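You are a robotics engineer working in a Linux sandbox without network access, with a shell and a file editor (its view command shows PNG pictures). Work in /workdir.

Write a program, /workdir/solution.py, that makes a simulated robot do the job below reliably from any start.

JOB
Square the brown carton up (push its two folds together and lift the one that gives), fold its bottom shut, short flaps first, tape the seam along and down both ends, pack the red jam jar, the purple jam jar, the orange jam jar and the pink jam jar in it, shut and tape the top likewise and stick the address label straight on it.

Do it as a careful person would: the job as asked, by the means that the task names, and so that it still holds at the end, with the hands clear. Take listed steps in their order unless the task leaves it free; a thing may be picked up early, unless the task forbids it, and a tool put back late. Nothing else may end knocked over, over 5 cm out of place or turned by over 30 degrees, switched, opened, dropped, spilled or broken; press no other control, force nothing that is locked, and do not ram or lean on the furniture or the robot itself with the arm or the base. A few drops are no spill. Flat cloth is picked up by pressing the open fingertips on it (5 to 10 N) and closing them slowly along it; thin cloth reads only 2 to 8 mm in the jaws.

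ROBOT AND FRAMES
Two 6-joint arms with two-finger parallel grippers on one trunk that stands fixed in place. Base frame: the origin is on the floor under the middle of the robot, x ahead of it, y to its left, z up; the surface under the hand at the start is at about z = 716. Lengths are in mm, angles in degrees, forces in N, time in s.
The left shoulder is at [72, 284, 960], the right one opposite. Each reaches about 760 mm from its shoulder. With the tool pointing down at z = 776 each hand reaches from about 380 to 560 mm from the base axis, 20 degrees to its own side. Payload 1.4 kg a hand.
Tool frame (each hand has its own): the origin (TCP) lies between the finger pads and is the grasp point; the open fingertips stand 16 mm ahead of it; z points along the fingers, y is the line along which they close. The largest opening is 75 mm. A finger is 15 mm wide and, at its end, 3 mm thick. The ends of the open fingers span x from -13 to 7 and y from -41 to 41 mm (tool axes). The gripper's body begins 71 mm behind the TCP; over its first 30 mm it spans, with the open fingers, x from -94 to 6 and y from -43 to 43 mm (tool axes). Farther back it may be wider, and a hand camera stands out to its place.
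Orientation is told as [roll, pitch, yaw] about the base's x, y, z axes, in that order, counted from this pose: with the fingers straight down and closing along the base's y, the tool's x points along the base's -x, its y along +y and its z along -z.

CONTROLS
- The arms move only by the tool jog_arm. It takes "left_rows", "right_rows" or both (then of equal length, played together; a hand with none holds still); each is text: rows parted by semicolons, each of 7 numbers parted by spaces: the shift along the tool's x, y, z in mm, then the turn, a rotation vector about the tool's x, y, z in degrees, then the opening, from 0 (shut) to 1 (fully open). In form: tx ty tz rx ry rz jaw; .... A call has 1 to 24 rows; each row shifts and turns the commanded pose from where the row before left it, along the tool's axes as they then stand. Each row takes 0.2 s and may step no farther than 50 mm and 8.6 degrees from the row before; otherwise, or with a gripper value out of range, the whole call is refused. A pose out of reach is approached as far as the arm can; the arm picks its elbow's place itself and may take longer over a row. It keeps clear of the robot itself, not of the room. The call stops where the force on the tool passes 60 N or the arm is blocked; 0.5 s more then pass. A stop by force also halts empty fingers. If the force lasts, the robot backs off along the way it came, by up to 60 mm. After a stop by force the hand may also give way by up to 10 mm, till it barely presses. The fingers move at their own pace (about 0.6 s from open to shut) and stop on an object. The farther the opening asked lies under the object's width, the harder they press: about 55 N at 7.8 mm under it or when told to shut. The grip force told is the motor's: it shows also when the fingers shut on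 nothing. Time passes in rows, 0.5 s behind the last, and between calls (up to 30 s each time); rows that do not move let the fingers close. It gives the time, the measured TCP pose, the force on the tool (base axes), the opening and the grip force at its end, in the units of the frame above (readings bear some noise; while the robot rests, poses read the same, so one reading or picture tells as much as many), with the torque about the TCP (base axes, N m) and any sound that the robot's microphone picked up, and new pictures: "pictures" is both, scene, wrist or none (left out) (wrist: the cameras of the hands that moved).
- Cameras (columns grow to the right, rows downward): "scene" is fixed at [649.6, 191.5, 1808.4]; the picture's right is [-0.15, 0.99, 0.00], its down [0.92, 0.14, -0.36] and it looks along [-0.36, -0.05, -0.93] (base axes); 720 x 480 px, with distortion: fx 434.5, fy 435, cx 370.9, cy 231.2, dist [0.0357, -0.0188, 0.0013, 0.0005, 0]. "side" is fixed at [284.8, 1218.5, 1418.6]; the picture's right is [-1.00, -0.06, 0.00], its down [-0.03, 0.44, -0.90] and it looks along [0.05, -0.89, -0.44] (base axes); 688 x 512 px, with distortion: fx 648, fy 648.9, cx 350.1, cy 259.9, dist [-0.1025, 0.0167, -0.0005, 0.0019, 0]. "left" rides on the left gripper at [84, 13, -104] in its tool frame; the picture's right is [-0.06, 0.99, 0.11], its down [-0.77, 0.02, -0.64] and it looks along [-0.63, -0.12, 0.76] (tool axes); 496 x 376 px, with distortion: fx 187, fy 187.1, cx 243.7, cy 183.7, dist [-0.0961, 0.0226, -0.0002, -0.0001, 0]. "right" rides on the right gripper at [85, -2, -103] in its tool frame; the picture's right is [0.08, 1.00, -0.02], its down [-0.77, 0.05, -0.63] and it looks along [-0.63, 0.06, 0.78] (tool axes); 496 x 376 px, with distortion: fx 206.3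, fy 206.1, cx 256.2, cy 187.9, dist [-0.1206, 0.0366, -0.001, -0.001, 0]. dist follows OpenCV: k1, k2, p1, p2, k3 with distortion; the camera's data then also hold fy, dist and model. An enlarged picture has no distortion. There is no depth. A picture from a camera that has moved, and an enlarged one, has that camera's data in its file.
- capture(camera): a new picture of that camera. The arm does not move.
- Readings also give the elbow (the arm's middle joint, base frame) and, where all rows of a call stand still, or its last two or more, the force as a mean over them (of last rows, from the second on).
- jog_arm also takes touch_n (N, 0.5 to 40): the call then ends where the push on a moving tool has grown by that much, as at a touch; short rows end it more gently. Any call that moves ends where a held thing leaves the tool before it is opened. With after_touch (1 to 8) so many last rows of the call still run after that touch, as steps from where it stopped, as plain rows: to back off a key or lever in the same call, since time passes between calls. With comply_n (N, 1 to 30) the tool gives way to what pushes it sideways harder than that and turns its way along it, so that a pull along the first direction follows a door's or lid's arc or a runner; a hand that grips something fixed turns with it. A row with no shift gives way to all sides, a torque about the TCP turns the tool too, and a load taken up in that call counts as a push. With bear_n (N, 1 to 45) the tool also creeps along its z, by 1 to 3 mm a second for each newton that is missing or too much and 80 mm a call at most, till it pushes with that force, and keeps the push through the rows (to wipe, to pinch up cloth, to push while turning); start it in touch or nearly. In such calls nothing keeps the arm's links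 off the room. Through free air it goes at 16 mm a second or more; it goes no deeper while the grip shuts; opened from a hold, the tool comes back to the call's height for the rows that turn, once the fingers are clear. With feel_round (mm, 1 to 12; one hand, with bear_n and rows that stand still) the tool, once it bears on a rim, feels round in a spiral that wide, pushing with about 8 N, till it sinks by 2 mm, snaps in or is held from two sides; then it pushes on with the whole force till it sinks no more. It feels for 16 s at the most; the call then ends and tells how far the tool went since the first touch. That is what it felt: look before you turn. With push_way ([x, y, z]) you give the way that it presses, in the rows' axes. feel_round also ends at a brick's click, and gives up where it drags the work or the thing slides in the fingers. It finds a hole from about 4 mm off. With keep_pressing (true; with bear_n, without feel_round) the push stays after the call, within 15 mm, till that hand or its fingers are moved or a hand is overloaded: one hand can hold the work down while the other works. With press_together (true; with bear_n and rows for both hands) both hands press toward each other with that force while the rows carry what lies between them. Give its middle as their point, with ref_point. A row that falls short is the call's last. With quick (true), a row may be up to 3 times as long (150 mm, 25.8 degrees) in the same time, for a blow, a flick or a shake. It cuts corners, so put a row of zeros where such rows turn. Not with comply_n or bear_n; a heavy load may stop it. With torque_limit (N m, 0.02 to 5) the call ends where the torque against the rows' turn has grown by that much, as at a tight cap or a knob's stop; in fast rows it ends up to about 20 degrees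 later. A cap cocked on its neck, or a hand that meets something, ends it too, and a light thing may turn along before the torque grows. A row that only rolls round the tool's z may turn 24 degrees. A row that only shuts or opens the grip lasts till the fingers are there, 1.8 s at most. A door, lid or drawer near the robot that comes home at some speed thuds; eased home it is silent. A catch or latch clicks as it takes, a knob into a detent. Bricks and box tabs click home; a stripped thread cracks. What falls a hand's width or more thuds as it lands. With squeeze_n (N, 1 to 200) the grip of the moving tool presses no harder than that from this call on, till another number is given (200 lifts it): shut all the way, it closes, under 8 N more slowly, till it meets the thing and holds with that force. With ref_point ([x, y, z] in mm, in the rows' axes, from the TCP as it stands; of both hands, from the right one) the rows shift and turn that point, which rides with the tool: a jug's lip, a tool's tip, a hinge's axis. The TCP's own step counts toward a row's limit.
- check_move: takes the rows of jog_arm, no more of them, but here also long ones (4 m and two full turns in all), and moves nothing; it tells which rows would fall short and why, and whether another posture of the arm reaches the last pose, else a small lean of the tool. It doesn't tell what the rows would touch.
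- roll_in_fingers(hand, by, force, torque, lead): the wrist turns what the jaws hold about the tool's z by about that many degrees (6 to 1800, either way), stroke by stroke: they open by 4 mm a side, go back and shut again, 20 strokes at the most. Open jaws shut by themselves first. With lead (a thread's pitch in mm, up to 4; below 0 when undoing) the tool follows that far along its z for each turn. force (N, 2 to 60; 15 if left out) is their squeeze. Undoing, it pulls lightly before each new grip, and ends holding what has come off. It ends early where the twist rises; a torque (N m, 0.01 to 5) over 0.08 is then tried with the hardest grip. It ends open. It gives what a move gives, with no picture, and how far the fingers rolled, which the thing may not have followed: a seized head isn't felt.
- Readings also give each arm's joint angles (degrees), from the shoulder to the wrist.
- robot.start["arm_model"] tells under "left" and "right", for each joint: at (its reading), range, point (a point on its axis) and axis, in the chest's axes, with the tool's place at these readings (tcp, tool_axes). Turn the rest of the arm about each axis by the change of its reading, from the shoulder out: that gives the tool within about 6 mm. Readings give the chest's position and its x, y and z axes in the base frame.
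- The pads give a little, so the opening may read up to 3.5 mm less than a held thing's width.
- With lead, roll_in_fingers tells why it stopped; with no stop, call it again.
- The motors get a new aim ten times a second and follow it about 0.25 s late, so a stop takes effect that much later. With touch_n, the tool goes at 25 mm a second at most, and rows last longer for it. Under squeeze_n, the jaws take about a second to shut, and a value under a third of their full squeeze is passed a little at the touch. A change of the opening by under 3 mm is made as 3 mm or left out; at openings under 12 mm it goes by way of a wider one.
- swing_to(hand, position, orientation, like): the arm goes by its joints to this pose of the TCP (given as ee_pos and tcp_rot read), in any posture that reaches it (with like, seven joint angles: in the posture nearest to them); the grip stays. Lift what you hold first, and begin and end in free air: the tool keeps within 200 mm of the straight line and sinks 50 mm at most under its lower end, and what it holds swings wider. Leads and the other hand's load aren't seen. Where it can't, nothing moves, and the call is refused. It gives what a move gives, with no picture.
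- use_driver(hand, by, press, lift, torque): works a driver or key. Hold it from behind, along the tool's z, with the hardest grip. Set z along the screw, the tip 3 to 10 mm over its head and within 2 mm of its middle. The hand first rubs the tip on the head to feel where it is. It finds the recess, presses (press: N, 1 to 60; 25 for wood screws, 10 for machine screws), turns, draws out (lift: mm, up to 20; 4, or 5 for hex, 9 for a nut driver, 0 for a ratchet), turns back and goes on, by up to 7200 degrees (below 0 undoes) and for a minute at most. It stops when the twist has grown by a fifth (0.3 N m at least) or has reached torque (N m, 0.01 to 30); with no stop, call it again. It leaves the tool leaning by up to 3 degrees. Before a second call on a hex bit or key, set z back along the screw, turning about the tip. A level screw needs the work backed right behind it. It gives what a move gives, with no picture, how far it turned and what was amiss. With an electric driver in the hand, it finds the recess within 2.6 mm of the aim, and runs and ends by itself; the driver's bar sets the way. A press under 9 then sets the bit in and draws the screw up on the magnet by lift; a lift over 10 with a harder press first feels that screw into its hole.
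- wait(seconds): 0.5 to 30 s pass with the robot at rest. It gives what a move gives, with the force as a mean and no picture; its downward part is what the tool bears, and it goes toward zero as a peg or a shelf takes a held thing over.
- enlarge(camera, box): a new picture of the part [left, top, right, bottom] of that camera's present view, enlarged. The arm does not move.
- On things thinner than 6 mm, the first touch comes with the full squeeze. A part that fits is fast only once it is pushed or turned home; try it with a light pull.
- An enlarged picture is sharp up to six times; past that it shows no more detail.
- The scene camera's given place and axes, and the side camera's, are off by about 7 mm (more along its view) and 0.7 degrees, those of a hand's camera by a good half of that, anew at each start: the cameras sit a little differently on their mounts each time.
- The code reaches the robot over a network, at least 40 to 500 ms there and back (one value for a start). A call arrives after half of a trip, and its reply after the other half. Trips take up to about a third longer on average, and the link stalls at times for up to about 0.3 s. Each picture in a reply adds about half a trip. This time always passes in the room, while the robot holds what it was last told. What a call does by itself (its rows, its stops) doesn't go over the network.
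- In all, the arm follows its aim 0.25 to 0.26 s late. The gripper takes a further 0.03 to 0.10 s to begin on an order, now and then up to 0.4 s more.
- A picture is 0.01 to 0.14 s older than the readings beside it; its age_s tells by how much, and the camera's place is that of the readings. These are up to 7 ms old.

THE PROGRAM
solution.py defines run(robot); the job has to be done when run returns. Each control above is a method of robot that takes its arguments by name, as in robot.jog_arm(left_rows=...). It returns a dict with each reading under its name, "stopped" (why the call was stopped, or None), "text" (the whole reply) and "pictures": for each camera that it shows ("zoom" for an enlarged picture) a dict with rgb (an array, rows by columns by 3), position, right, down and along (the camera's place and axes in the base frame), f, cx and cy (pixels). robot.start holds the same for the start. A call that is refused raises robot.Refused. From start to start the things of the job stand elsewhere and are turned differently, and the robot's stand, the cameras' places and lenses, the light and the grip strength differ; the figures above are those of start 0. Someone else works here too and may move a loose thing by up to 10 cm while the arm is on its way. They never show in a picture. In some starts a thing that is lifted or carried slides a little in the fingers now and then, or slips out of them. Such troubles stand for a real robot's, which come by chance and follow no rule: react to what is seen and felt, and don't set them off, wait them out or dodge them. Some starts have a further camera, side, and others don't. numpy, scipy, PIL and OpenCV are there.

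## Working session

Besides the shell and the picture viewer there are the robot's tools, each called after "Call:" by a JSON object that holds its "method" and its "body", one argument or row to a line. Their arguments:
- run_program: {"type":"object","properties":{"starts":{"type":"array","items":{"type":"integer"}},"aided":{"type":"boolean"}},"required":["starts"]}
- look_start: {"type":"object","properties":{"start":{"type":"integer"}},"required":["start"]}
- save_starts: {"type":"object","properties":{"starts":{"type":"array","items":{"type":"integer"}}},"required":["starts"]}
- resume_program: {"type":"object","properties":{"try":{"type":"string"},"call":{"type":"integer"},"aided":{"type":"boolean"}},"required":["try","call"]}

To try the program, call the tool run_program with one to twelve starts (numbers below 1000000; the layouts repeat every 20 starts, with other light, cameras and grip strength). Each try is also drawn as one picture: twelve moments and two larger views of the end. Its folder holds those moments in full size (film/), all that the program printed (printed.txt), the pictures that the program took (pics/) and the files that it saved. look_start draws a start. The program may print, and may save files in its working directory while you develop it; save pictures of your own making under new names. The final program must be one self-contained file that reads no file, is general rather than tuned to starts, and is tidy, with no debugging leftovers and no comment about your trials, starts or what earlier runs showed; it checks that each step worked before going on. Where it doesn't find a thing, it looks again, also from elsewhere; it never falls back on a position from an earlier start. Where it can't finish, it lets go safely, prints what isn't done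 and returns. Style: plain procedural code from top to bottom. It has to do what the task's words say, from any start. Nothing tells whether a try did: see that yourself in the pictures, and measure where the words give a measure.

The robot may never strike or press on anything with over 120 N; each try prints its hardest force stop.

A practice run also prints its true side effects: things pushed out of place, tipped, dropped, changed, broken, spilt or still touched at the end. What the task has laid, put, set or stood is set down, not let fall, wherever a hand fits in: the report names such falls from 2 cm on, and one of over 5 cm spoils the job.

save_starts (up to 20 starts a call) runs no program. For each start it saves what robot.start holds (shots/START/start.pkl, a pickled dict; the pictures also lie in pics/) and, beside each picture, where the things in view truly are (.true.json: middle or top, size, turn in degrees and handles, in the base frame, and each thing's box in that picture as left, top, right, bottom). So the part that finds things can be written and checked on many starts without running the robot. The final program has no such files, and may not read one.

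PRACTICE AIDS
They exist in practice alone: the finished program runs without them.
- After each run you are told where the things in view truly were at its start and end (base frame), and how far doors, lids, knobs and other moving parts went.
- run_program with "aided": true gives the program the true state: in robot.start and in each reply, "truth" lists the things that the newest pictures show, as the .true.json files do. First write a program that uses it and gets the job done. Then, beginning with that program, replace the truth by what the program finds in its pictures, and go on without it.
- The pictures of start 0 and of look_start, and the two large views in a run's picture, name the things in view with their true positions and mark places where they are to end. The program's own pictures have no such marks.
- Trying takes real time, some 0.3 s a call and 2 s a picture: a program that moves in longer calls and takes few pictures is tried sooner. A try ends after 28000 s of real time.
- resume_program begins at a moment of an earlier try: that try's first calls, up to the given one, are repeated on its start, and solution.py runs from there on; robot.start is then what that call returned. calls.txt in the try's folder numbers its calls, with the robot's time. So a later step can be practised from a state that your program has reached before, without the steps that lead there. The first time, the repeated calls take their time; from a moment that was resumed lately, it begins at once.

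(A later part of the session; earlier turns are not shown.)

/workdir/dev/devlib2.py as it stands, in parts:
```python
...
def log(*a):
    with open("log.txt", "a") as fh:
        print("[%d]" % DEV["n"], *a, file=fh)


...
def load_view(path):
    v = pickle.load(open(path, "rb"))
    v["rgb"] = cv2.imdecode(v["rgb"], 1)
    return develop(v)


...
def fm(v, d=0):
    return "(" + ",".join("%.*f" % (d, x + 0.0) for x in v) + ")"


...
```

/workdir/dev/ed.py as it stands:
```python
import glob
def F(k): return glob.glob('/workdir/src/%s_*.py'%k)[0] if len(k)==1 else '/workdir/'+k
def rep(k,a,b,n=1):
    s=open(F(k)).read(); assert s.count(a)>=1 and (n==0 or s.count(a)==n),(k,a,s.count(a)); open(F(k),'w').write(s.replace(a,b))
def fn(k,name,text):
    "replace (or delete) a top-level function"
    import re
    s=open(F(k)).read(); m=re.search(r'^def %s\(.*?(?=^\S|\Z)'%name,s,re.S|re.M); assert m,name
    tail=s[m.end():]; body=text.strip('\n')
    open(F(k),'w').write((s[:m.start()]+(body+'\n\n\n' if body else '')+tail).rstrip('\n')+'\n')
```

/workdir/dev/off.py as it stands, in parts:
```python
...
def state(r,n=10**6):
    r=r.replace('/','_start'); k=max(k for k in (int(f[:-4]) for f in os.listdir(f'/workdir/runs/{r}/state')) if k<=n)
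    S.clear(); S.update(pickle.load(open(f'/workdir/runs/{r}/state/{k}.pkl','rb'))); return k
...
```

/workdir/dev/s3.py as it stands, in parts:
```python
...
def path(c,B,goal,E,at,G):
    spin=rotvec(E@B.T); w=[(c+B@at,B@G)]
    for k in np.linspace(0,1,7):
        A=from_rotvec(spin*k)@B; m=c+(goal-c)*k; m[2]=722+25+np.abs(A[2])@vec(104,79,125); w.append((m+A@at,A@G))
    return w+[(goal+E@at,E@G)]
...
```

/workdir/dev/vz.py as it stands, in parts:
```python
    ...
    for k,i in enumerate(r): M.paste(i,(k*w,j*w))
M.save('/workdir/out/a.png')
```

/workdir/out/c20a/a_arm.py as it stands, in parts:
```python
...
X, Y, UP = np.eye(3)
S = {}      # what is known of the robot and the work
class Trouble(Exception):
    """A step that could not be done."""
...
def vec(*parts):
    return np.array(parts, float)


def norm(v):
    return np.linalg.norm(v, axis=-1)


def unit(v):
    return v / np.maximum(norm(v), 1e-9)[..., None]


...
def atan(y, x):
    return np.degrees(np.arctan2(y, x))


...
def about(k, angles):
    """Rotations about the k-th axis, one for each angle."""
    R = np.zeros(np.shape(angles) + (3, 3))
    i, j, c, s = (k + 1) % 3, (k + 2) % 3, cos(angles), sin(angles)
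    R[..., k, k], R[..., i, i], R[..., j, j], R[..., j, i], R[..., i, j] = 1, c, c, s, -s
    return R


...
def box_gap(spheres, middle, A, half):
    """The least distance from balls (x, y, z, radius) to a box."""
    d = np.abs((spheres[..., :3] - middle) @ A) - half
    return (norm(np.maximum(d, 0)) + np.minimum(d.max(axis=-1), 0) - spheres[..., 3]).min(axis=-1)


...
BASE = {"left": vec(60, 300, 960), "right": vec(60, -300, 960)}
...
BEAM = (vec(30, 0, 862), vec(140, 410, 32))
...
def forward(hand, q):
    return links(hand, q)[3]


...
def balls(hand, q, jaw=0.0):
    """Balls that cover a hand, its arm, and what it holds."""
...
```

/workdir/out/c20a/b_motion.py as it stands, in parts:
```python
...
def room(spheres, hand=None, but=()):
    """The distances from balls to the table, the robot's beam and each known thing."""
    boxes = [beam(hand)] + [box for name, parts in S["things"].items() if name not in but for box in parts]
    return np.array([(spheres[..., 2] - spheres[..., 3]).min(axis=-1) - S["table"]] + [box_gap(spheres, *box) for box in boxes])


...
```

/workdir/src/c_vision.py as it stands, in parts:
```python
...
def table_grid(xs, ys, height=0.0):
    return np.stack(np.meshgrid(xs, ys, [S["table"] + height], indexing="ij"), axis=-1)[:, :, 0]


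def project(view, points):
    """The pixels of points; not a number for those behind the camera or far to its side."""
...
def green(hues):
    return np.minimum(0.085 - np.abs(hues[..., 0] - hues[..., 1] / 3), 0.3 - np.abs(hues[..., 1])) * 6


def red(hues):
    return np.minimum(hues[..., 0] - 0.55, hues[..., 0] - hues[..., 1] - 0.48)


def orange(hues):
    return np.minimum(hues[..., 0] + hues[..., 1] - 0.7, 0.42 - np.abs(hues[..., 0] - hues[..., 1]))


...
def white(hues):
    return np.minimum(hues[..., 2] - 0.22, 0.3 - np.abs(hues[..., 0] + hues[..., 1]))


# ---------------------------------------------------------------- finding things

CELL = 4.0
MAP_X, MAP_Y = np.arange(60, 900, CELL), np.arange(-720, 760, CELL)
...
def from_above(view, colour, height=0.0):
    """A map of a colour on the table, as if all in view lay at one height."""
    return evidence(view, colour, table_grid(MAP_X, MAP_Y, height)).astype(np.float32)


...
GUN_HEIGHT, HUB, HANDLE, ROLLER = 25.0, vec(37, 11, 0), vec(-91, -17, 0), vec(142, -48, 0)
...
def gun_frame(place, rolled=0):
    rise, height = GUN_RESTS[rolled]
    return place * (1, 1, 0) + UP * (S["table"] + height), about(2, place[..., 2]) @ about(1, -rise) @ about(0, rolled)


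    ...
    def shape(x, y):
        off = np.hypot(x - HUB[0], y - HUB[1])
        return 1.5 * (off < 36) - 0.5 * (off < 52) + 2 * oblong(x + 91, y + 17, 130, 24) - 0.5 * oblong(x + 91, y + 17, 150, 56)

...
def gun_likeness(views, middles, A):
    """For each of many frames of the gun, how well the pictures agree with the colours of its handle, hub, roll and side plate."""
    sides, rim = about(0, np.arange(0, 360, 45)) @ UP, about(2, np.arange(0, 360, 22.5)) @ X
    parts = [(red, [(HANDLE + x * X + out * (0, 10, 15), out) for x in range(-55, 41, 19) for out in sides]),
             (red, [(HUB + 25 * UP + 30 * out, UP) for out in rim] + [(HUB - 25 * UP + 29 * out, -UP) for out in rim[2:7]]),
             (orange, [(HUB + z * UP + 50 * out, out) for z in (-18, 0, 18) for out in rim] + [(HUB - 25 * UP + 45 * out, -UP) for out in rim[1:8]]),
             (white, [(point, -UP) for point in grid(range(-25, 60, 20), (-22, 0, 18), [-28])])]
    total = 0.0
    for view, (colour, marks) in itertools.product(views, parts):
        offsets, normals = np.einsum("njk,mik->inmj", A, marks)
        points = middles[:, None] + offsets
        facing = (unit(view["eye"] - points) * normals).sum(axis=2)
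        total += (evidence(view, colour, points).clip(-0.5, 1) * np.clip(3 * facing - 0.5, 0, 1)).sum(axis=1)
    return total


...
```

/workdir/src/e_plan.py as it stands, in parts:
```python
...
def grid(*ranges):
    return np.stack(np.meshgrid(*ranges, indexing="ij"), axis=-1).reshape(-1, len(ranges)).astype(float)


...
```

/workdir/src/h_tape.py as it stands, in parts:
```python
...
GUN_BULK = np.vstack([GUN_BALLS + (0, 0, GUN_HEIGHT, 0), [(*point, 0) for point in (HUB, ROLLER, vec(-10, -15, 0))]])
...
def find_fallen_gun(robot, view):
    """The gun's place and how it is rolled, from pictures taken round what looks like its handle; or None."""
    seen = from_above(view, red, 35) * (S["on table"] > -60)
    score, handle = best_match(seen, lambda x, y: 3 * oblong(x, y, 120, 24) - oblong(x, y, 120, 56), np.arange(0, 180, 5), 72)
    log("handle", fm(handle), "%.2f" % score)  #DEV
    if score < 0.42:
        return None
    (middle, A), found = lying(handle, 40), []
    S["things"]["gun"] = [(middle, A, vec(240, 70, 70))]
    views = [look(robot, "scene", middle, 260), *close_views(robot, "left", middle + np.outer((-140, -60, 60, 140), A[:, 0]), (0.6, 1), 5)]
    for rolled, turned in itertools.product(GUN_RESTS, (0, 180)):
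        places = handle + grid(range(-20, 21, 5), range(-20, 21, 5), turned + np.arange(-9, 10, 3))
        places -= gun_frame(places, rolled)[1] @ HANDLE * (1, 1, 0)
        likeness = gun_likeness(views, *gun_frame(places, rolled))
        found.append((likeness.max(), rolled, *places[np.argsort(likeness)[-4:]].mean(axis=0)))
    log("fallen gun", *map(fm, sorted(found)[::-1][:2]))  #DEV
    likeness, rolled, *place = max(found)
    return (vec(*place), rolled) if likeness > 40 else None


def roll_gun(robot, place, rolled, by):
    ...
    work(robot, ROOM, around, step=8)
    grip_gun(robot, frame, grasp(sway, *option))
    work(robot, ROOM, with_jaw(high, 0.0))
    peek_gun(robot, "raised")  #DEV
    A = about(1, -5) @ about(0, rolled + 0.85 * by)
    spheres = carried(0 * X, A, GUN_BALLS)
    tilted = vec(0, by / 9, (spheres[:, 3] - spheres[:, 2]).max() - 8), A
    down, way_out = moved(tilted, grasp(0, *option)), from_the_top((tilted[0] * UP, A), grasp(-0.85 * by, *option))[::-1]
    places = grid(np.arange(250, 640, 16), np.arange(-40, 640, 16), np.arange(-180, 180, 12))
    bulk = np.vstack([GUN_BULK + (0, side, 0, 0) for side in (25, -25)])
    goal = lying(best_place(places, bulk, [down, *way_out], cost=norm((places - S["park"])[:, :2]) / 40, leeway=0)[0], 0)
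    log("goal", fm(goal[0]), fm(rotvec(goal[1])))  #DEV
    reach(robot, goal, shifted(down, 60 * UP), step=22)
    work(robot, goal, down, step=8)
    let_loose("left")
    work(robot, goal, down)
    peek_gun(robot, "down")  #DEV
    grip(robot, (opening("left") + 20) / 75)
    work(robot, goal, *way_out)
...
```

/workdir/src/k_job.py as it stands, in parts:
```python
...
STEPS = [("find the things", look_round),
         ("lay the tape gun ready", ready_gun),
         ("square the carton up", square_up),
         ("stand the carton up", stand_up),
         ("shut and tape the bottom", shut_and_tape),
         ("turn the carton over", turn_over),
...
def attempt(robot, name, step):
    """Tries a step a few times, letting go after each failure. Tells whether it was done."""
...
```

Call:
{"method": "run_program", "body": {
  "starts": [3,7,10],
  "aided": true
}}

```text
start 3: the program ran to its end; ended at 645 s after 372 calls; force stops 0; side effects: none; picture: runs/112_start3/film.png
truly, at the start (base frame, mm): jam jar middle [354.0, -365.0, 765.0], turned 19.0 degrees; brown carton inside top [303.0, 29.0, 805.0], turned -114.0 degrees; jam jar middle [258.0, -346.0, 765.0], turned 100.0 degrees; jam jar middle [233.0, -450.0, 765.0], turned -85.0 degrees; jam jar middle [310.0, -451.0, 765.0], turned -69.0 degrees; address label middle [369.0, 367.0, 802.0], turned -103.0 degrees; brown carton left bottom flap middle [276.0, 69.0, 735.0], turned to 0.0 degrees (shut 90.0, open 0.0); brown carton front bottom flap middle [263.0, 47.0, 728.0], turned to 0.0 degrees (shut 90.0, open 0.0); brown carton left wall middle [352.0, 36.0, 735.0], turned to 2.0 degrees (shut 90.0, open 0.0); brown carton back bottom flap middle [203.0, -90.0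, 737.0], turned to 0.0 degrees (shut 90.0, open 0.0); brown carton back wall middle [282.0, -125.0, 737.0], turned to 178.0 degrees (shut 90.0, open 0.0); brown carton right bottom flap middle [196.0, -115.0, 731.0], turned to -0.0 degrees (shut 90.0, open 0.0); brown carton right wall middle [272.0, -148.0, 731.0], turned to 2.0 degrees (shut 90.0, open 0.0); brown carton left top flap middle [427.0, 3.0, 735.0], turned to 0.0 degrees (shut 90.0, open 0.0); brown carton front top flap middle [421.0, -22.0, 728.0], turned to 0.0 degrees (shut 90.0, open 0.0); brown carton back top flap middle [361.0, -159.0, 737.0], turned to 0.0 degrees (shut 90.0, open 0.0)
truly, at the end (base frame, mm): jam jar middle [354.0, -365.0, 765.0], turned 19.0 degrees; brown carton inside top [303.0, 29.0, 805.0], turned -114.0 degrees; jam jar middle [258.0, -346.0, 765.0], turned 100.0 degrees; jam jar middle [233.0, -450.0, 765.0], turned -85.0 degrees; jam jar middle [310.0, -451.0, 765.0], turned -69.0 degrees; address label middle [369.0, 367.0, 802.0], turned -103.0 degrees; hand towel middle [149.0, -846.0, 887.0], its own corners [[-4.0, -1072.0, 887.0], [295.0, -1070.0, 887.0], [296.0, -628.0, 887.0], [-3.0, -630.0, 887.0]], 100% lying open; soap bar drawer middle [180.0, -783.0, 782.0], slid to 0.0 (shut 0.0, open 270.0); red tape gun middle [226.0, 516.0, 765.0], turned -89.0 degrees; jar tray middle [278.0, -410.0, 733.0], turned -106.0 degrees
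truly, parts that move: brown carton left bottom flap turns from 90 (shut) to 0 (open) degrees: 0 at the start, 0 to 0 on the way, 0 at the end; brown carton front bottom flap turns from 90 (shut) to 0 (open) degrees: 0 at the start, 0 to 0 on the way, 0 at the end; brown carton left wall turns from 90 (shut) to 0 (open) degrees: 2 at the start, 2 to 2 on the way, 2 at the end; brown carton back bottom flap turns from 90 (shut) to 0 (open) degrees: 0 at the start, 0 to 0 on the way, 0 at the end; brown carton back wall turns from 90 (shut) to 0 (open) degrees: 178 at the start, 178 to 178 on the way, 178 at the end; brown carton right bottom flap turns from 90 (shut) to 0 (open) degrees: -0 at the start, -0 to -0 on the way, -0 at the end; brown carton right wall turns from 90 (shut) to 0 (open) degrees: 2 at the start, 2 to 2 on the way, 2 at the end; brown carton left top flap turns from 90 (shut) to 0 (open) degrees: 0 at the start, 0 to 0 on the way, 0 at the end

start 7: the program ran to its end; ended at 801 s after 398 calls; force stops 0; side effects: none; picture: runs/112_start7/film.png
truly, at the start (base frame, mm): brown carton middle [425.0, -54.0, 725.0], turned -115.0 degrees; jam jar middle [414.0, -411.0, 763.0], turned 178.0 degrees; brown carton inside top [387.0, -36.0, 802.0], turned -115.0 degrees; jam jar middle [430.0, -516.0, 763.0], turned -149.0 degrees; jam jar middle [326.0, -513.0, 763.0], turned 113.0 degrees; jam jar middle [331.0, -434.0, 763.0], turned -36.0 degrees; address label middle [481.0, 346.0, 799.0], turned -104.0 degrees; label feeder middle [506.0, 340.0, 761.0], turned -104.0 degrees; red tape gun middle [456.0, 195.0, 752.0], turned -5.0 degrees; hand towel middle [174.0, -869.0, 884.0], its own corners [[5.0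, -1082.0, 884.0], [303.0, -1104.0, 884.0], [338.0, -663.0, 884.0], [40.0, -641.0, 884.0]], 100% lying open; soap bar drawer middle [210.0, -808.0, 779.0], slid to 0.0 (shut 0.0, open 270.0); jar tray middle [375.0, -462.0, 729.0], turned 176.0 degrees; brown carton left bottom flap middle [361.0, 4.0, 732.0], turned to 0.0 degrees (shut 90.0, open 0.0); brown carton front bottom flap middle [347.0, -17.0, 725.0], turned to 0.0 degrees (shut 90.0, open 0.0)
truly, at the end (base frame, mm): brown carton middle [425.0, -54.0, 725.0], turned -115.0 degrees; jam jar middle [414.0, -411.0, 763.0], turned 178.0 degrees; brown carton inside top [387.0, -36.0, 802.0], turned -115.0 degrees; jam jar middle [430.0, -516.0, 763.0], turned -149.0 degrees; jam jar middle [326.0, -513.0, 763.0], turned 113.0 degrees; jam jar middle [331.0, -434.0, 763.0], turned -36.0 degrees; address label middle [481.0, 346.0, 799.0], turned -104.0 degrees; hand towel middle [174.0, -869.0, 884.0], its own corners [[5.0, -1082.0, 884.0], [303.0, -1104.0, 884.0], [338.0, -663.0, 884.0], [40.0, -641.0, 884.0]], 100% lying open; soap bar drawer middle [210.0, -808.0, 779.0], slid to 0.0 (shut 0.0, open 270.0); jar tray middle [375.0, -462.0, 729.0], turned 176.0 degrees
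truly, parts that move: soap bar drawer slides from 0 (shut) to 270 (open) mm: 0 at the start, 0 to 0 on the way, 0 at the end; brown carton left bottom flap turns from 90 (shut) to 0 (open) degrees: 0 at the start, 0 to 0 on the way, 0 at the end; brown carton front bottom flap turns from 90 (shut) to 0 (open) degrees: 0 at the start, 0 to 0 on the way, 0 at the end; brown carton right top flap turns from 90 (shut) to 0 (open) degrees: -0 at the start, -0 to -0 on the way, -0 at the end; brown carton back top flap turns from 90 (shut) to 0 (open) degrees: 0 at the start, 0 to 0 on the way, 0 at the end; brown carton right wall turns from 90 (shut) to 0 (open) degrees: 2 at the start, 2 to 2 on the way, 2 at the end; brown carton back wall turns from 90 (shut) to 0 (open) degrees: 178 at the start, 178 to 178 on the way, 178 at the end; brown carton right bottom flap turns from 90 (shut) to 0 (open) degrees: -0 at the start, -0 to -0 on the way, -0 at the end

start 10: the program ran to its end; ended at 752 s after 389 calls; force stops 0; side effects: none; picture: runs/112_start10/film.png
truly, at the start (base frame, mm): brown carton middle [360.0, 188.0, 722.0], turned -88.0 degrees; jam jar middle [407.0, -265.0, 759.0], turned -36.0 degrees; brown carton inside top [318.0, 187.0, 799.0], turned -88.0 degrees; jam jar middle [459.0, -202.0, 759.0], turned -87.0 degrees; jam jar middle [336.0, -184.0, 759.0], turned -140.0 degrees; jam jar middle [422.0, -131.0, 759.0], turned 127.0 degrees; address label middle [370.0, 560.0, 796.0], turned -51.0 degrees; jar tray middle [410.0, -191.0, 726.0], turned 132.0 degrees; brown carton right bottom flap middle [285.0, 10.0, 725.0], turned to -0.0 degrees (shut 90.0, open 0.0); brown carton back bottom flap middle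 [280.0, 35.0, 731.0], turned to 0.0 degrees (shut 90.0, open 0.0); brown carton left bottom flap middle [277.0, 210.0, 729.0], turned to 0.0 degrees (shut 90.0, open 0.0); brown carton back wall middle [366.0, 39.0, 731.0], turned to 178.0 degrees (shut 90.0, open 0.0); brown carton front bottom flap middle [274.0, 185.0, 722.0], turned to 0.0 degrees (shut 90.0, open 0.0); brown carton left wall middle [359.0, 214.0, 729.0], turned to 2.0 degrees (shut 90.0, open 0.0); brown carton back top flap middle [452.0, 42.0, 731.0], turned to 0.0 degrees (shut 90.0, open 0.0); brown carton left top flap middle [442.0, 217.0, 729.0], turned to 0.0 degrees (shut 90.0, open 0.0)
truly, at the end (base frame, mm): brown carton middle [360.0, 188.0, 722.0], turned -88.0 degrees; jam jar middle [407.0, -265.0, 759.0], turned -36.0 degrees; brown carton inside top [318.0, 187.0, 799.0], turned -88.0 degrees; jam jar middle [459.0, -202.0, 759.0], turned -87.0 degrees; jam jar middle [336.0, -184.0, 759.0], turned -140.0 degrees; jam jar middle [422.0, -131.0, 759.0], turned 127.0 degrees; address label middle [370.0, 560.0, 796.0], turned -51.0 degrees; hand towel middle [337.0, -679.0, 881.0], its own corners [[210.0, -920.0, 881.0], [507.0, -886.0, 881.0], [460.0, -446.0, 881.0], [163.0, -480.0, 881.0]], 100% lying open; soap bar drawer middle [361.0, -612.0, 776.0], slid to 0.0 (shut 0.0, open 270.0); label feeder middle [390.0, 577.0, 758.0], turned -51.0 degrees; red tape gun middle [380.0, 390.0, 770.0], turned 158.0 degrees
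truly, parts that move: brown carton right bottom flap turns from 90 (shut) to 0 (open) degrees: -0 at the start, -0 to -0 on the way, -0 at the end; brown carton back bottom flap turns from 90 (shut) to 0 (open) degrees: 0 at the start, 0 to 0 on the way, 0 at the end; brown carton left bottom flap turns from 90 (shut) to 0 (open) degrees: 0 at the start, 0 to 0 on the way, 0 at the end; brown carton back wall turns from 90 (shut) to 0 (open) degrees: 178 at the start, 178 to 178 on the way, 178 at the end; brown carton front bottom flap turns from 90 (shut) to 0 (open) degrees: 0 at the start, 0 to 0 on the way, 0 at the end; brown carton left wall turns from 90 (shut) to 0 (open) degrees: 2 at the start, 2 to 2 on the way, 2 at the end; brown carton back top flap turns from 90 (shut) to 0 (open) degrees: 0 at the start, 0 to 0 on the way, 0 at the end; brown carton left top flap turns from 90 (shut) to 0 (open) degrees: 0 at the start, 0 to 0 on the way, 0 at the end
The left arm keeps its count for now: it found no way there; nothing moved
```

```bash
cd /workdir && dev/gl 112 3 7 10 | grep -v "goal\|PARK" | cut -c1-100
```

```text
== 3
[98] F (185,0,585,361,291) (79,90,582,367,296)
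[98] roll 0.0 (0,1) 28
[105] raised (578,364,855) y-69 t2 in hand (-6,-1,-2) g21.8
[111] down (578,293,790) y72 t75 g21.8
[114] rolled (560,283,776) y83 t90 g64.0
[119] UPSET -90 ?
[133] F (169,-90,567,283,79) (105,0,565,290,74)
[133] roll 0.0 (0,1) 18
[139] raised (565,283,874) y79 t90 in hand (-4,8,2) g33.7
[143] down (617,327,764) y83 t165 g33.7
[146] rolled (606,329,754) y84 t176 g63.7
[150] UPSET -90 ?
[164] F (108,180,604,327,84) (38,0,570,336,84)
[164] roll -12.0 (0,1) 25
[170] raised (600,329,856) y83 t170 in hand (0,0,5) g22.1
[174] down (597,294,775) y74 t110 g21.8
[177] rolled (629,285,754) y78 t176 g64.0
[193] F (142,180,617,279,79) (53,90,624,276,71)
[193] roll -12.0 (0,1) 25
[199] raised (614,279,861) y80 t169 in hand (0,-2,0) g21.8
[204] down (598,292,776) y71 t109 g21.8
[207] rolled (585,299,772) y75 t90 g63.7
[223] F (142,90,582,295,74) (110,-90,591,299,71)
[223] roll 0.0 (0,1) 18
[229] raised (580,300,873) y74 t91 in hand (3,-8,-1) g33.7
[233] down (588,297,765) y72 t15 g33.7
[236] rolled (583,299,755) y74 t0 g63.4
[244] RIGHTED ?
[258] F (198,0,585,298,73) (98,-90,591,296,80)
[258] roll 0.0 (15,1) 20
[264] raised (584,300,862) y73 t0 in hand (2,3,-2) g21.8
[270] down (256,519,778) y-81 t76 g21.8
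[273] rolled (226,516,765) y-89 t90 g64.0
[278] UPSET 90 (226,516,37) h (225,605,4) y-89 t90 (-50,124)
[291] TROUBLE the tape was not found right_gun:2032 search:1096
[308] TROUBLE the tape was not found right_gun:2032 search:1096
[316] RIGHTED (226,516,37) h (225,605,4) y-89 t90 (-50,124)
[329] TROUBLE the tape was not found search:1096
[346] TROUBLE the tape was not found right_gun:2032 search:1096
[365] TROUBLE the tape was not found right_gun:2032 search:1096
[372] RIGHTED (226,516,37) h (225,605,4) y-89 t90 (-50,124)
== 7
[97] F (189,0,325,314,268) (79,-90,302,316,266)
[97] roll 0.0 (0,1) 33
[104] raised (322,313,858) y-91 t1 in hand (-2,-1,0) g21.8
[109] down (365,233,786) y120 t78 g21.8
[112] rolled (364,213,773) y129 t90 g63.9
[115] UPSET -90 ?
[130] F (109,-90,365,210,129) (104,90,366,211,128)
[130] roll 0.0 (0,1) 16
[136] raised (363,212,868) y129 t91 in hand (2,7,0) g33.7
[140] down (352,290,760) y127 t167 g33.7
[143] rolled (343,284,751) y138 t176 g64.3
[147] UPSET -90 ?
[161] F (146,180,343,284,136) (38,0,319,262,136)
[161] roll 0.0 (0,1) 25
[167] raised (344,283,855) y135 t176 in hand (-3,1,4) g21.8
[171] down (352,282,772) y135 t105 g21.8
[174] rolled (348,278,766) y140 t87 g63.2
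[189] F (165,90,345,278,141) (147,-90,343,281,140)
[189] roll 0.0 (0,1) 18
[195] raised (345,275,871) y141 t90 in hand (-4,-7,-2) g33.7
[199] down (372,267,760) y121 t11 g33.7
[200]    >> left hand out of reach, approached as far as the arm can: row 1 (row 1: the arm can't ta
[202] rolled (370,266,752) y122 t0 g63.6
[209] RIGHTED ?
[223] F (180,0,371,266,122) (65,90,370,274,129)
[223] roll 0.0 (0,1) 33
[229] raised (371,264,856) y121 t1 in hand (-4,1,-1) g21.8
[234] down (348,472,773) y-82 t75 g21.8
[237] rolled (332,472,762) y-90 t90 g63.9
[241] UPSET 90 (332,472,38) h (332,561,5) y-90 t90 (-49,125)
[255] F (146,90,331,468,269) (115,-90,334,464,270)
[255] roll 0.0 (0,1) 18
[261] raised (329,472,866) y-90 t90 in hand (-8,-12,3) g33.7
[266] down (379,263,759) y125 t11 g33.7
[269] rolled (377,261,752) y125 t0 g64.3
[276] RIGHTED ?
[290] F (191,0,379,264,124) (80,-90,380,265,132)
[290] roll 0.0 (0,1) 33
[296] raised (380,262,856) y124 t1 in hand (-2,0,-1) g21.8
[300] down (366,232,786) y119 t77 g21.8
[303] rolled (364,212,773) y128 t90 g63.9
[308] UPSET -90 ?
[322] F (127,90,364,213,128) (122,-90,363,213,129)
[322] roll 0.0 (0,1) 18
[328] raised (363,216,847) y128 t90 in hand (-1,-31,1) g33.0
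[332] down (372,275,773) y119 t149 g36.7
[335] rolled (387,282,751) y133 t176 g63.6
[350] F (156,180,385,282,132) (52,0,360,260,132)
[350] roll 0.0 (0,1) 25
[356] raised (384,281,852) y132 t177 in hand (-2,-1,7) g21.8
[360] down (350,284,773) y134 t105 g21.8
[363] rolled (347,278,766) y140 t87 g63.6
[378] F (164,90,345,278,141) (149,-90,345,282,140)
[378] roll 0.0 (0,1) 18
[384] raised (344,276,872) y141 t90 in hand (-2,-9,-1) g33.7
[388] down (373,267,760) y121 t11 g33.7
[391] rolled (372,266,752) y122 t0 g63.9
[398] RIGHTED ?
== 10
[98] F (143,0,234,538,303) (57,-90,222,531,306)
[98] roll 0.0 (0,1) 33
[104] raised (235,540,856) y-57 t1 in hand (-2,3,1) g21.9
[109] down (355,413,783) y156 t78 g21.9
[112] rolled (366,393,770) y161 t90 g63.7
[115] UPSET -90 (366,393,49) h (454,363,31) y161 t90 (-64,162)
[131] F (126,-90,360,395,161) (107,90,366,393,162)
[131] roll 0.0 (0,1) 17
[137] raised (366,394,871) y161 t90 in hand (-7,1,-1) g33.8
[142] down (614,466,758) y83 t165 g33.8
[145] rolled (605,467,748) y83 t176 g63.5
[149] UPSET -90 ?
[163] F (72,180,603,468,84) (26,0,569,472,84)
[163] roll 0.0 (0,1) 18
[169] raised (600,467,847) y83 t177 in hand (-1,0,7) g21.9
[172]    >> the left forearm leant on something, up to 4 N
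[173] down (363,418,773) y-177 t104 g21.9
[174]    >> the left forearm leant on something, up to 5 N
[176] rolled (352,466,748) y171 t176 g63.5
[192] F (99,180,346,464,172) (51,0,341,436,169)
[192] roll 0.0 (0,1) 25
[198] raised (351,462,852) y171 t176 in hand (-6,1,2) g21.9
[201]    >> the left forearm leant on something, up to 5 N
[202] down (366,415,771) y-176 t105 g21.9
[205] rolled (368,398,766) y-171 t90 g63.5
[221] F (136,90,365,397,190) (115,-90,360,394,190)
[221] roll 0.0 (0,1) 18
[227] raised (368,399,871) y-171 t90 in hand (-3,-4,1) g33.8
[231] down (404,418,757) y180 t12 g33.8
[234] rolled (404,420,750) y-175 t0 g64.2
[241] RIGHTED (404,420,29) h (496,445,29) y-175 t0 (0,58)
[255] F (168,0,402,422,184) (57,-90,400,427,190)
[255] roll 0.0 (0,1) 33
[261] raised (404,422,851) y-177 t0 in hand (-3,1,-1) g21.9
[262]    >> left hand out of reach, approached as far as the arm can: row 24 (row 24: the arm would 
[264]    >> left hand out of reach, approached as far as the arm can: row 1 (row 1: the arm would me
[265]    >> left hand out of reach, approached as far as the arm can: row 1 (row 1: the arm would me
[266]    >> left hand out of reach, approached as far as the arm can: row 1 (row 1: the arm would me
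[266] TROUBLE row 1 (row 1: the arm would meet the robot's body; short by 25.0 mm and 3.0 degrees) r
[282] RIGHTED (405,424,29) h (497,446,29) y-177 t0 (0,58)
[297] F (155,0,402,426,182) (74,-90,403,440,184)
[297] roll 0.0 (0,1) 33
[303] raised (404,425,851) y-178 t0 in hand (-3,0,-1) g21.9
[308] down (354,414,784) y156 t78 g21.9
[311] rolled (364,392,770) y161 t90 g63.7
[314] UPSET -90 (364,392,49) h (453,362,31) y161 t90 (-64,162)
[329] F (126,-90,361,394,160) (114,90,363,391,162)
[329] roll 0.0 (0,1) 17
[335] raised (366,394,869) y160 t90 in hand (-6,3,0) g33.8
[337]    >> left hand out of reach, approached as far as the arm can: row 19 (row 19: the arm would 
[338]    >> left hand out of reach, approached as far as the arm can: row 5 (row 5: the arm would me
[339]    >> left hand out of reach, approached as far as the arm can: row 1 (row 1: the arm would me
[340]    >> left hand out of reach, approached as far as the arm can: row 1 (row 1: the arm would me
[341]    >> left hand out of reach, approached as far as the arm can: row 1 (row 1: the arm would me
[341] TROUBLE row 1 (row 1: the arm would meet the robot's body; short by 17.0 mm and 0.0 degrees) r
[364] F (87,-90,373,392,158) (61,90,366,391,160)
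[364] roll 0.0 (0,1) 14
[370] raised (375,393,864) y158 t91 in hand (-2,7,0) g33.8
[372]    >> left hand out of reach, approached as far as the arm can: row 16 (row 16: the arm would 
[374]    >> left hand out of reach, approached as far as the arm can: row 2 (row 2: the arm would me
[375]    >> left hand out of reach, approached as far as the arm can: row 1 (row 1: the arm would me
[376]    >> left hand out of reach, approached as far as the arm can: row 1 (row 1: the arm would me
[376] TROUBLE row 1 (row 1: the arm would meet the robot's body; short by 20.0 mm and 0.0 degrees) r
[388] RIGHTED (380,390,49) h (466,355,31) y158 t90 (-64,162)
```

```bash
cd /workdir && grep "goal" runs/112_start10/log.txt | tr '\n' ' '; grep "handle " runs/112_start3/log.txt | sed -n 7,15p | tr '\n' ' '; cat > /tmp/t4.py <<'E'
import sys; sys.path.insert(0,'/workdir/dev')
from off import *
for n in (173,266,341):
    state('112/10',n); q=S['aim']['left'][:6]; B=balls('left',q); print(n,fm(q),fm(forward('left',q)[0]),fm(forward('left',q)[1][:,2],2),fm(room(B[:len(B)-len(S['load']['left'][0])],'left')[:2]),{k:round(min(box_gap(B,*b) for b in v)) for k,v in S['things'].items() if len(v)})
print(BEAM,BASE)
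E
python3 /tmp/t4.py
```

```text
[104] goal (346,408,721) (0,0,156) [137] goal (602,472,721) (0,0,84) [169] goal (362,408,721) (0,0,180) [198] goal (362,408,721) (0,0,180) [227] goal (394,408,721) (0,0,180) [261] goal (250,488,721) (0,0,-72) [303] goal (346,408,721) (0,0,156) [335] goal (250,504,721) (0,0,-72) [370] goal (250,504,721) (0,0,-72) [280] handle (228,592,85) 0.38 [282] handle (228,592,85) 0.39 [284] handle (316,-460,105) 0.31 [285] handle (228,592,85) 0.38 [287] handle (316,612,0) 0.22 [288] handle (228,592,85) 0.38 [290] handle (216,604,105) 0.38 [291] handle (288,-716,0) 0.22 [297] handle (228,592,85) 0.38 173 (-6,73,79,58,15,-25) (423,412,756) (-0.02,0.97,-0.23) (1,38) {'feeder': 74, 'tray': 289, 'jars': 316, 'placard': 122, 'cloth': 247, 'bench': 658, 'carton': 20}
266 (90,36,145,-32,162,-40) (235,550,827) (0.95,0.16,-0.26) (71,11) {'feeder': 49, 'tray': 427, 'jars': 454, 'placard': 420, 'cloth': 549, 'bench': 790, 'carton': 94}
341 (93,55,145,-64,161,-51) (222,562,771) (0.93,0.28,-0.23) (16,20) {'feeder': 17, 'tray': 438, 'jars': 469, 'placard': 391, 'cloth': 559, 'bench': 801, 'carton': 84}
(array([ 30.,   0., 862.]), array([140., 410.,  32.])) {'left': array([ 60., 300., 960.]), 'right': array([  60., -300.,  960.])}
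```

```bash
cd /workdir && python3 - <<'E'
import sys; sys.path.insert(0,'dev')
from ed import *
rep('h','''    seen = from_above(view, red, 35) * (S["on table"] > -60)
''','''    seen = from_above(view, red, 35) * (S["on table"] > -100) * (norm(table_grid(MAP_X, MAP_Y) - BASE["left"]) < 700)
''')
rep('h','score < 0.42','score < 0.34')
rep('h','''    places = grid(np.arange(250, 640, 16), np.arange(-40, 640, 16), np.arange(-180, 180, 12))
    bulk = np.vstack([GUN_BULK + (0, side, 0, 0) for side in (25, -25)])
''','''    places = grid(np.arange(320, 640, 16), np.arange(-40, 640, 16), np.arange(-50, 51, 10) - by)
    places[:, 2] += atan(*(places - BASE["left"]).T[1::-1])
    bulk = np.vstack([GUN_BULK + (0, 25, 0, 0), GUN_BULK - (0, 25, 0, 0), (*HANDLE, 0)])
''')
rep('c','''             (white, [(point''','''             (orange, [(ROLLER + z * UP + 10 * out, out) for z in (-15, 0, 15) for out in rim[::2]]),
             (white, [(point''')
rep('c','its handle, hub, roll and side plate','its handle, hub, roll, roller and plate')
E
cat > /tmp/t5.py <<'E'
import sys; sys.path.insert(0,'/workdir/dev')
from off import *
L=[]; log=lambda *a: L.append(' '.join(map(str,a[1:])))
for r,ns in (('112/7',(130,161,189,255,322,378)),('112/10',(131,163,221,329,364)),('112/3',(133,164,223))):
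  for n in ns:
    state(r,n); fs=sorted(f for f in glob.glob('/workdir/runs/%s/views/*'%r.replace('/','_start')) if int(f.split('/')[-1][:3])<=n)[-7:]
    V=list(map(load_view,fs)); look=lambda *a: V[1]; close_views=lambda *a: V[2:]
    L.clear(); find_fallen_gun(None,V[0]); print(r,n,*L, [round(unit(v['eye']-S['things']['gun'][0][0])[2],1) for v in V[2:]] if 0 else '')
state('112/3',280); v=load_view(glob.glob('/workdir/runs/112_start3/views/280_*')[0]); look=lambda *a:v; close_views=lambda *a:[]; L.clear(); find_fallen_gun(None,v); print(L)
E
python3 /tmp/t5.py
```

```text
Traceback (most recent call last):
  File "/tmp/t5.py", line 8, in <module>
    L.clear(); find_fallen_gun(None,V[0]); print(r,n,*L, [round(unit(v['eye']-S['things']['gun'][0][0])[2],1) for v in V[2:]] if 0 else '')
               ~~~~~~~~~~~~~~~^^^^^^^^^^^
  File "/workdir/src/h_tape.py", line 94, in find_fallen_gun
    views = [look(robot, "scene", middle, 260), *close_views(robot, "left", middle + np.outer((-140, -60, 60, 140), A[:, 0]), (0.6, 1), 5)]
             ~~~~^^^^^^^^^^^^^^^^^^^^^^^^^^^^^
  File "/workdir/src/c_vision.py", line 13, in look
    picture = robot.enlarge(camera=camera, box=[int(edge) for edge in box.ravel()])["pictures"]["zoom"]
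              ^^^^^^^^^^^^^
AttributeError: 'NoneType' object has no attribute 'enlarge'
```

```bash
cd /workdir && sed -i "s#^from off import \*#exec(open('/workdir/dev/off.py').read())#" /tmp/t5.py && python3 /tmp/t5.py
```

```text
112/7 130 (416,140,125) 0.69 (78,-90,363,212,130) (74,90,365,211,127) 
112/7 161 (396,204,135) 0.87 (122,180,342,284,137) (23,0,320,262,136) 
112/7 189 (404,220,135) 0.75 (138,90,347,278,140) (112,-90,342,284,140) 
112/7 255 (332,564,85) 0.55 (148,90,334,475,269) (103,-90,336,471,272) 
112/7 322 (420,140,120) 0.70 (107,90,366,211,127) (102,-90,365,214,128) 
112/7 378 (404,220,135) 0.75 (138,90,347,278,140) (114,-90,345,283,139) 
112/10 131 (456,364,160) 0.73 (109,-90,361,395,161) (78,90,366,392,162) 
112/10 163 (576,372,85) 0.85 (39,180,603,468,83) (10,0,562,471,86) 
112/10 221 (456,408,5) 0.73 (123,90,366,397,189) (93,-90,362,396,190) 
112/10 329 (452,356,160) 0.73 (111,-90,358,392,162) (83,90,364,392,163) 
112/10 364 (460,356,160) 0.74 (60,-90,373,391,159) (41,0,362,380,158) 
112/3 133 (548,192,70) 0.66 (156,-90,568,284,79) (85,0,569,288,71) 
112/3 164 (572,236,85) 0.80 (67,180,604,329,84) (30,-90,573,337,92) 
112/3 223 (556,220,70) 0.72 (102,90,583,294,74) (78,-90,591,302,71) 
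['(228,592,85) 0.40', '(37,-90,224,494,269) (34,90,225,513,270)']
```

```bash
cd /workdir && cat > /tmp/t6.py <<'E'
exec(open('/workdir/dev/off.py').read())
rows=[]
for r,n,pl,ro in (('112/7',322,vec(364,213,128),-90),('112/7',378,vec(346,278,140),90),('112/10',163,vec(603,468,83),180)):
    state(r,n); fs=sorted(f for f in glob.glob('/workdir/runs/%s/views/*'%r.replace('/','_start')) if int(f.split('/')[-1][:3])<=n)[-6:]
    m,A=gun_frame(pl,ro); ims=[]
    for v in map(load_view,fs):
        px=project(v,m+grid((-170,170),(-70,70),(-30,30))@A.T); h,w=v['rgb'].shape[:2]
        a,b=np.clip([np.nanmin(px,0),np.nanmax(px,0)],0,(w,h)).astype(int)
        k=230/max(b-a); o=np.zeros((230,230,3),np.uint8); c=cv2.resize(v['rgb'][a[1]:b[1],a[0]:b[0],::-1],None,fx=k,fy=k); o[:c.shape[0],:c.shape[1]]=c
        rim=about(2,np.arange(0,360,30))@X
        P=np.array([HUB+25*UP+50*q for q in rim]+[ROLLER+z*UP for z in (-25,25)]+[HANDLE+x*X for x in (-66,0,66)])
        for p in project(v,m+P@A.T):
            if np.isfinite(p).all(): cv2.circle(o,tuple(((p-a)*k).astype(int)),2,(255,255,0),-1)
        ims.append(o)
    rows.append(np.hstack(ims))
cv2.imwrite('/workdir/out/a.png',np.vstack(rows))
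E
python3 /tmp/t6.py
```

```text
/tmp/t6.py:8: RuntimeWarning: All-NaN slice encountered
  a,b=np.clip([np.nanmin(px,0),np.nanmax(px,0)],0,(w,h)).astype(int)
/tmp/t6.py:8: RuntimeWarning: invalid value encountered in cast
  a,b=np.clip([np.nanmin(px,0),np.nanmax(px,0)],0,(w,h)).astype(int)
/tmp/t6.py:9: RuntimeWarning: divide by zero encountered in scalar divide
  k=230/max(b-a); o=np.zeros((230,230,3),np.uint8); c=cv2.resize(v['rgb'][a[1]:b[1],a[0]:b[0],::-1],None,fx=k,fy=k); o[:c.shape[0],:c.shape[1]]=c
Traceback (most recent call last):
  File "/tmp/t6.py", line 9, in <module>
    k=230/max(b-a); o=np.zeros((230,230,3),np.uint8); c=cv2.resize(v['rgb'][a[1]:b[1],a[0]:b[0],::-1],None,fx=k,fy=k); o[:c.shape[0],:c.shape[1]]=c
                                                        ~~~~~~~~~~^^^^^^^^^^^^^^^^^^^^^^^^^^^^^^^^^^^^^^^^^^^^^^^^^^^
cv2.error: OpenCV(4.12.0) /io/opencv/modules/imgproc/src/resize.cpp:4208: error: (-215:Assertion failed) !ssize.empty() in function 'resize'
```

View /workdir/out/a.png

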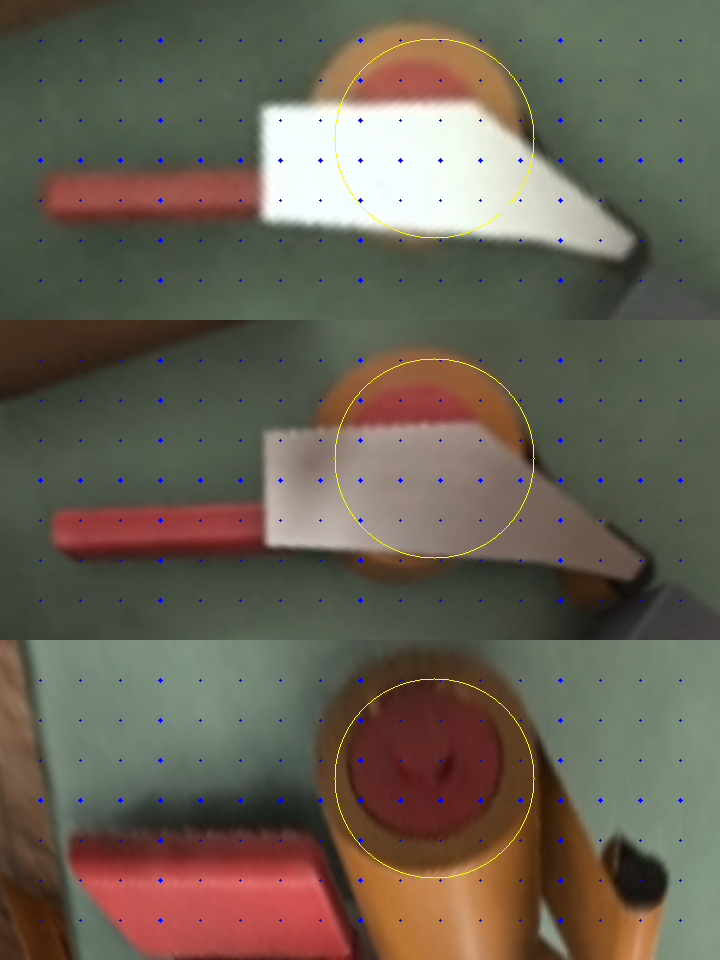

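```bash
cd /workdir && sed -i 's/^        k=230/        if not np.isfinite(px).all() or max(b-a)<9: a,b=np.array((0,0)),np.array((w,h))\n        k=230/' /tmp/t6.py && python3 /tmp/t6.py 2>/dev/null
```

```text
(no output)
```

View /workdir/out/a.png

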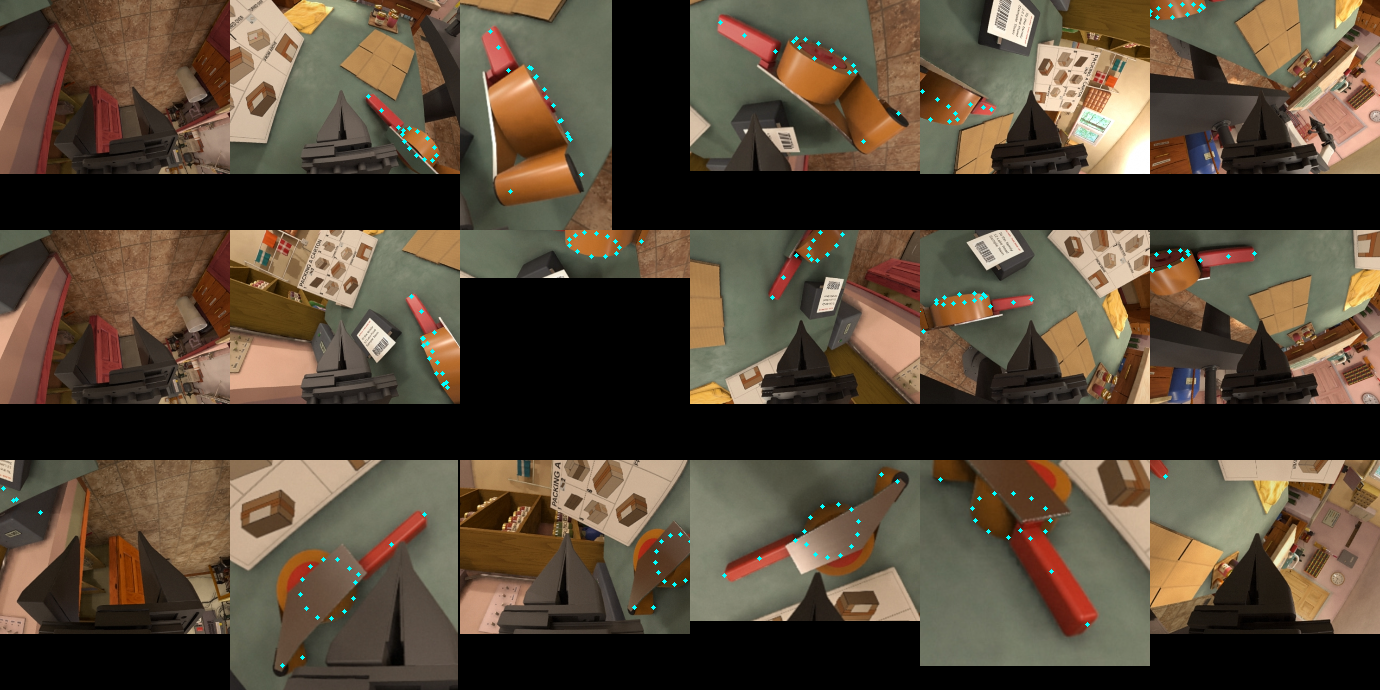

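```bash
cd /workdir && python3 - <<'E'
import sys; sys.path.insert(0,'dev')
from ed import *
rep('c','''

# ---------------------------------------------------------------- finding things''','''

def steel(hues):
    return np.maximum(white(hues), -np.max([green(hues), red(hues), orange(hues)], axis=0))


# ---------------------------------------------------------------- finding things''')
rep('c','(white, [(point','(steel, [(point')
rep('h','middle + np.outer((-140, -60, 60, 140), A[:, 0]), (0.6, 1), 5)','middle + grid(range(-200, 201, 50), (-40, 40), [10]) @ A.T, (0.5, 1), 6)')
E
sed -i 's/\[-7:\]/[-8:]/; s/V\[2:\]$/V[3:]/' /tmp/t5.py; sed -i "s/(130,161,189,255,322,378)/(97,130,161,189,223,255,322,378)/; s/(131,163/(98,131,163/" /tmp/t5.py; python3 /tmp/t5.py
```

```text
112/7 97 (308,408,90) 0.94 (195,0,325,314,268) (88,-90,302,316,266) 
112/7 130 (420,144,120) 0.70 (122,-90,363,211,128) (104,90,366,211,128) 
112/7 161 (400,204,135) 0.87 (245,180,343,284,136) (39,90,348,287,126) 
112/7 189 (404,220,135) 0.74 (189,90,347,278,140) (140,-90,343,281,140) 
112/7 223 (428,200,120) 0.90 (176,0,371,266,122) (55,90,370,274,129) 
112/7 255 (332,564,85) 0.54 (167,90,334,473,270) (118,-90,334,469,270) 
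112/7 322 (420,140,120) 0.70 (143,-90,365,212,128) (137,90,367,212,127) 
112/7 378 (404,220,135) 0.74 (189,90,347,278,140) (141,-90,343,281,140) 
112/10 98 (172,608,125) 0.87 (151,0,233,539,303) (91,180,194,515,297) 
112/10 131 (452,360,160) 0.72 (137,-90,360,395,161) (99,90,362,394,162) 
112/10 163 (576,376,85) 0.84 (136,180,603,469,84) (29,90,599,468,80) 
112/10 221 (456,408,5) 0.71 (151,90,365,398,189) (107,-90,360,394,190) 
112/10 329 (452,360,160) 0.72 (144,-90,360,393,161) (110,90,357,394,162) 
112/10 364 (456,356,160) 0.71 (91,-90,370,393,158) (57,90,367,391,159) 
112/3 133 (548,192,70) 0.66 (187,-90,567,283,79) (101,0,567,289,72) 
112/3 164 (572,236,85) 0.78 (190,180,604,327,84) (60,90,607,326,77) 
112/3 223 (556,212,70) 0.75 (154,90,585,293,74) (100,-90,589,301,72) 
['(228,592,85) 0.40', '(37,-90,224,494,269) (34,90,225,513,270)']
```

```bash
cd /workdir && grep -n "^def " dev/d2.py | tr '\n' ' '; cat >> dev/d2.py <<'E'


def after_failure(robot, k, last=99):
    def first(robot):
        if not S["failures"]: raise Trouble("resumed")
        STEPS[k][1](robot)
    for name, step in [(STEPS[k][0], first)] + STEPS[k + 1:last + 1]:
        log("=====", name)
        if not attempt(robot, name, step): return log("NOT DONE")
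    log("ALL DONE")
E
grep "=====\|TROUBLE" runs/091_start60/log.txt | cut -c1-140 | sed -n 4,10p; dev/rs "110/125@244 091/60@338" 'S["taped"] = DEV["n"] == 244
after_failure(robot, 4, 5)'
```

```text
3:def part2(robot): 10:def part3(robot): 18:def part4(robot): 23:def part5(robot): 29:def inspect(robot): [135] ===== 3 stand the carton up 499
[148] ===== 4 shut and tape the bottom 544
[257] TROUBLE row 1 (row 1: the arm would meet the other arm; short by 21.0 mm and 0.0 degrees) shut_and_tape:2220 tape_seam:1907 tape_near_
[338] TROUBLE stopped in row 16 (left hand): the held thing left the tool; the commanded pose is now the measured one shut_and_tape:2220 tap
[396] TROUBLE the tape gun was not found shut_and_tape:2220 tape_seam:1905 take_gun:1829 approach:1181 see_gun:1799 search:1044
[453] TROUBLE the tape gun was not found shut_and_tape:2220 tape_seam:1905 take_gun:1829 approach:1181 see_gun:1799 search:1044
[(557.9, '110_start125', 244), (667.0, '091_start60', 338)]
```

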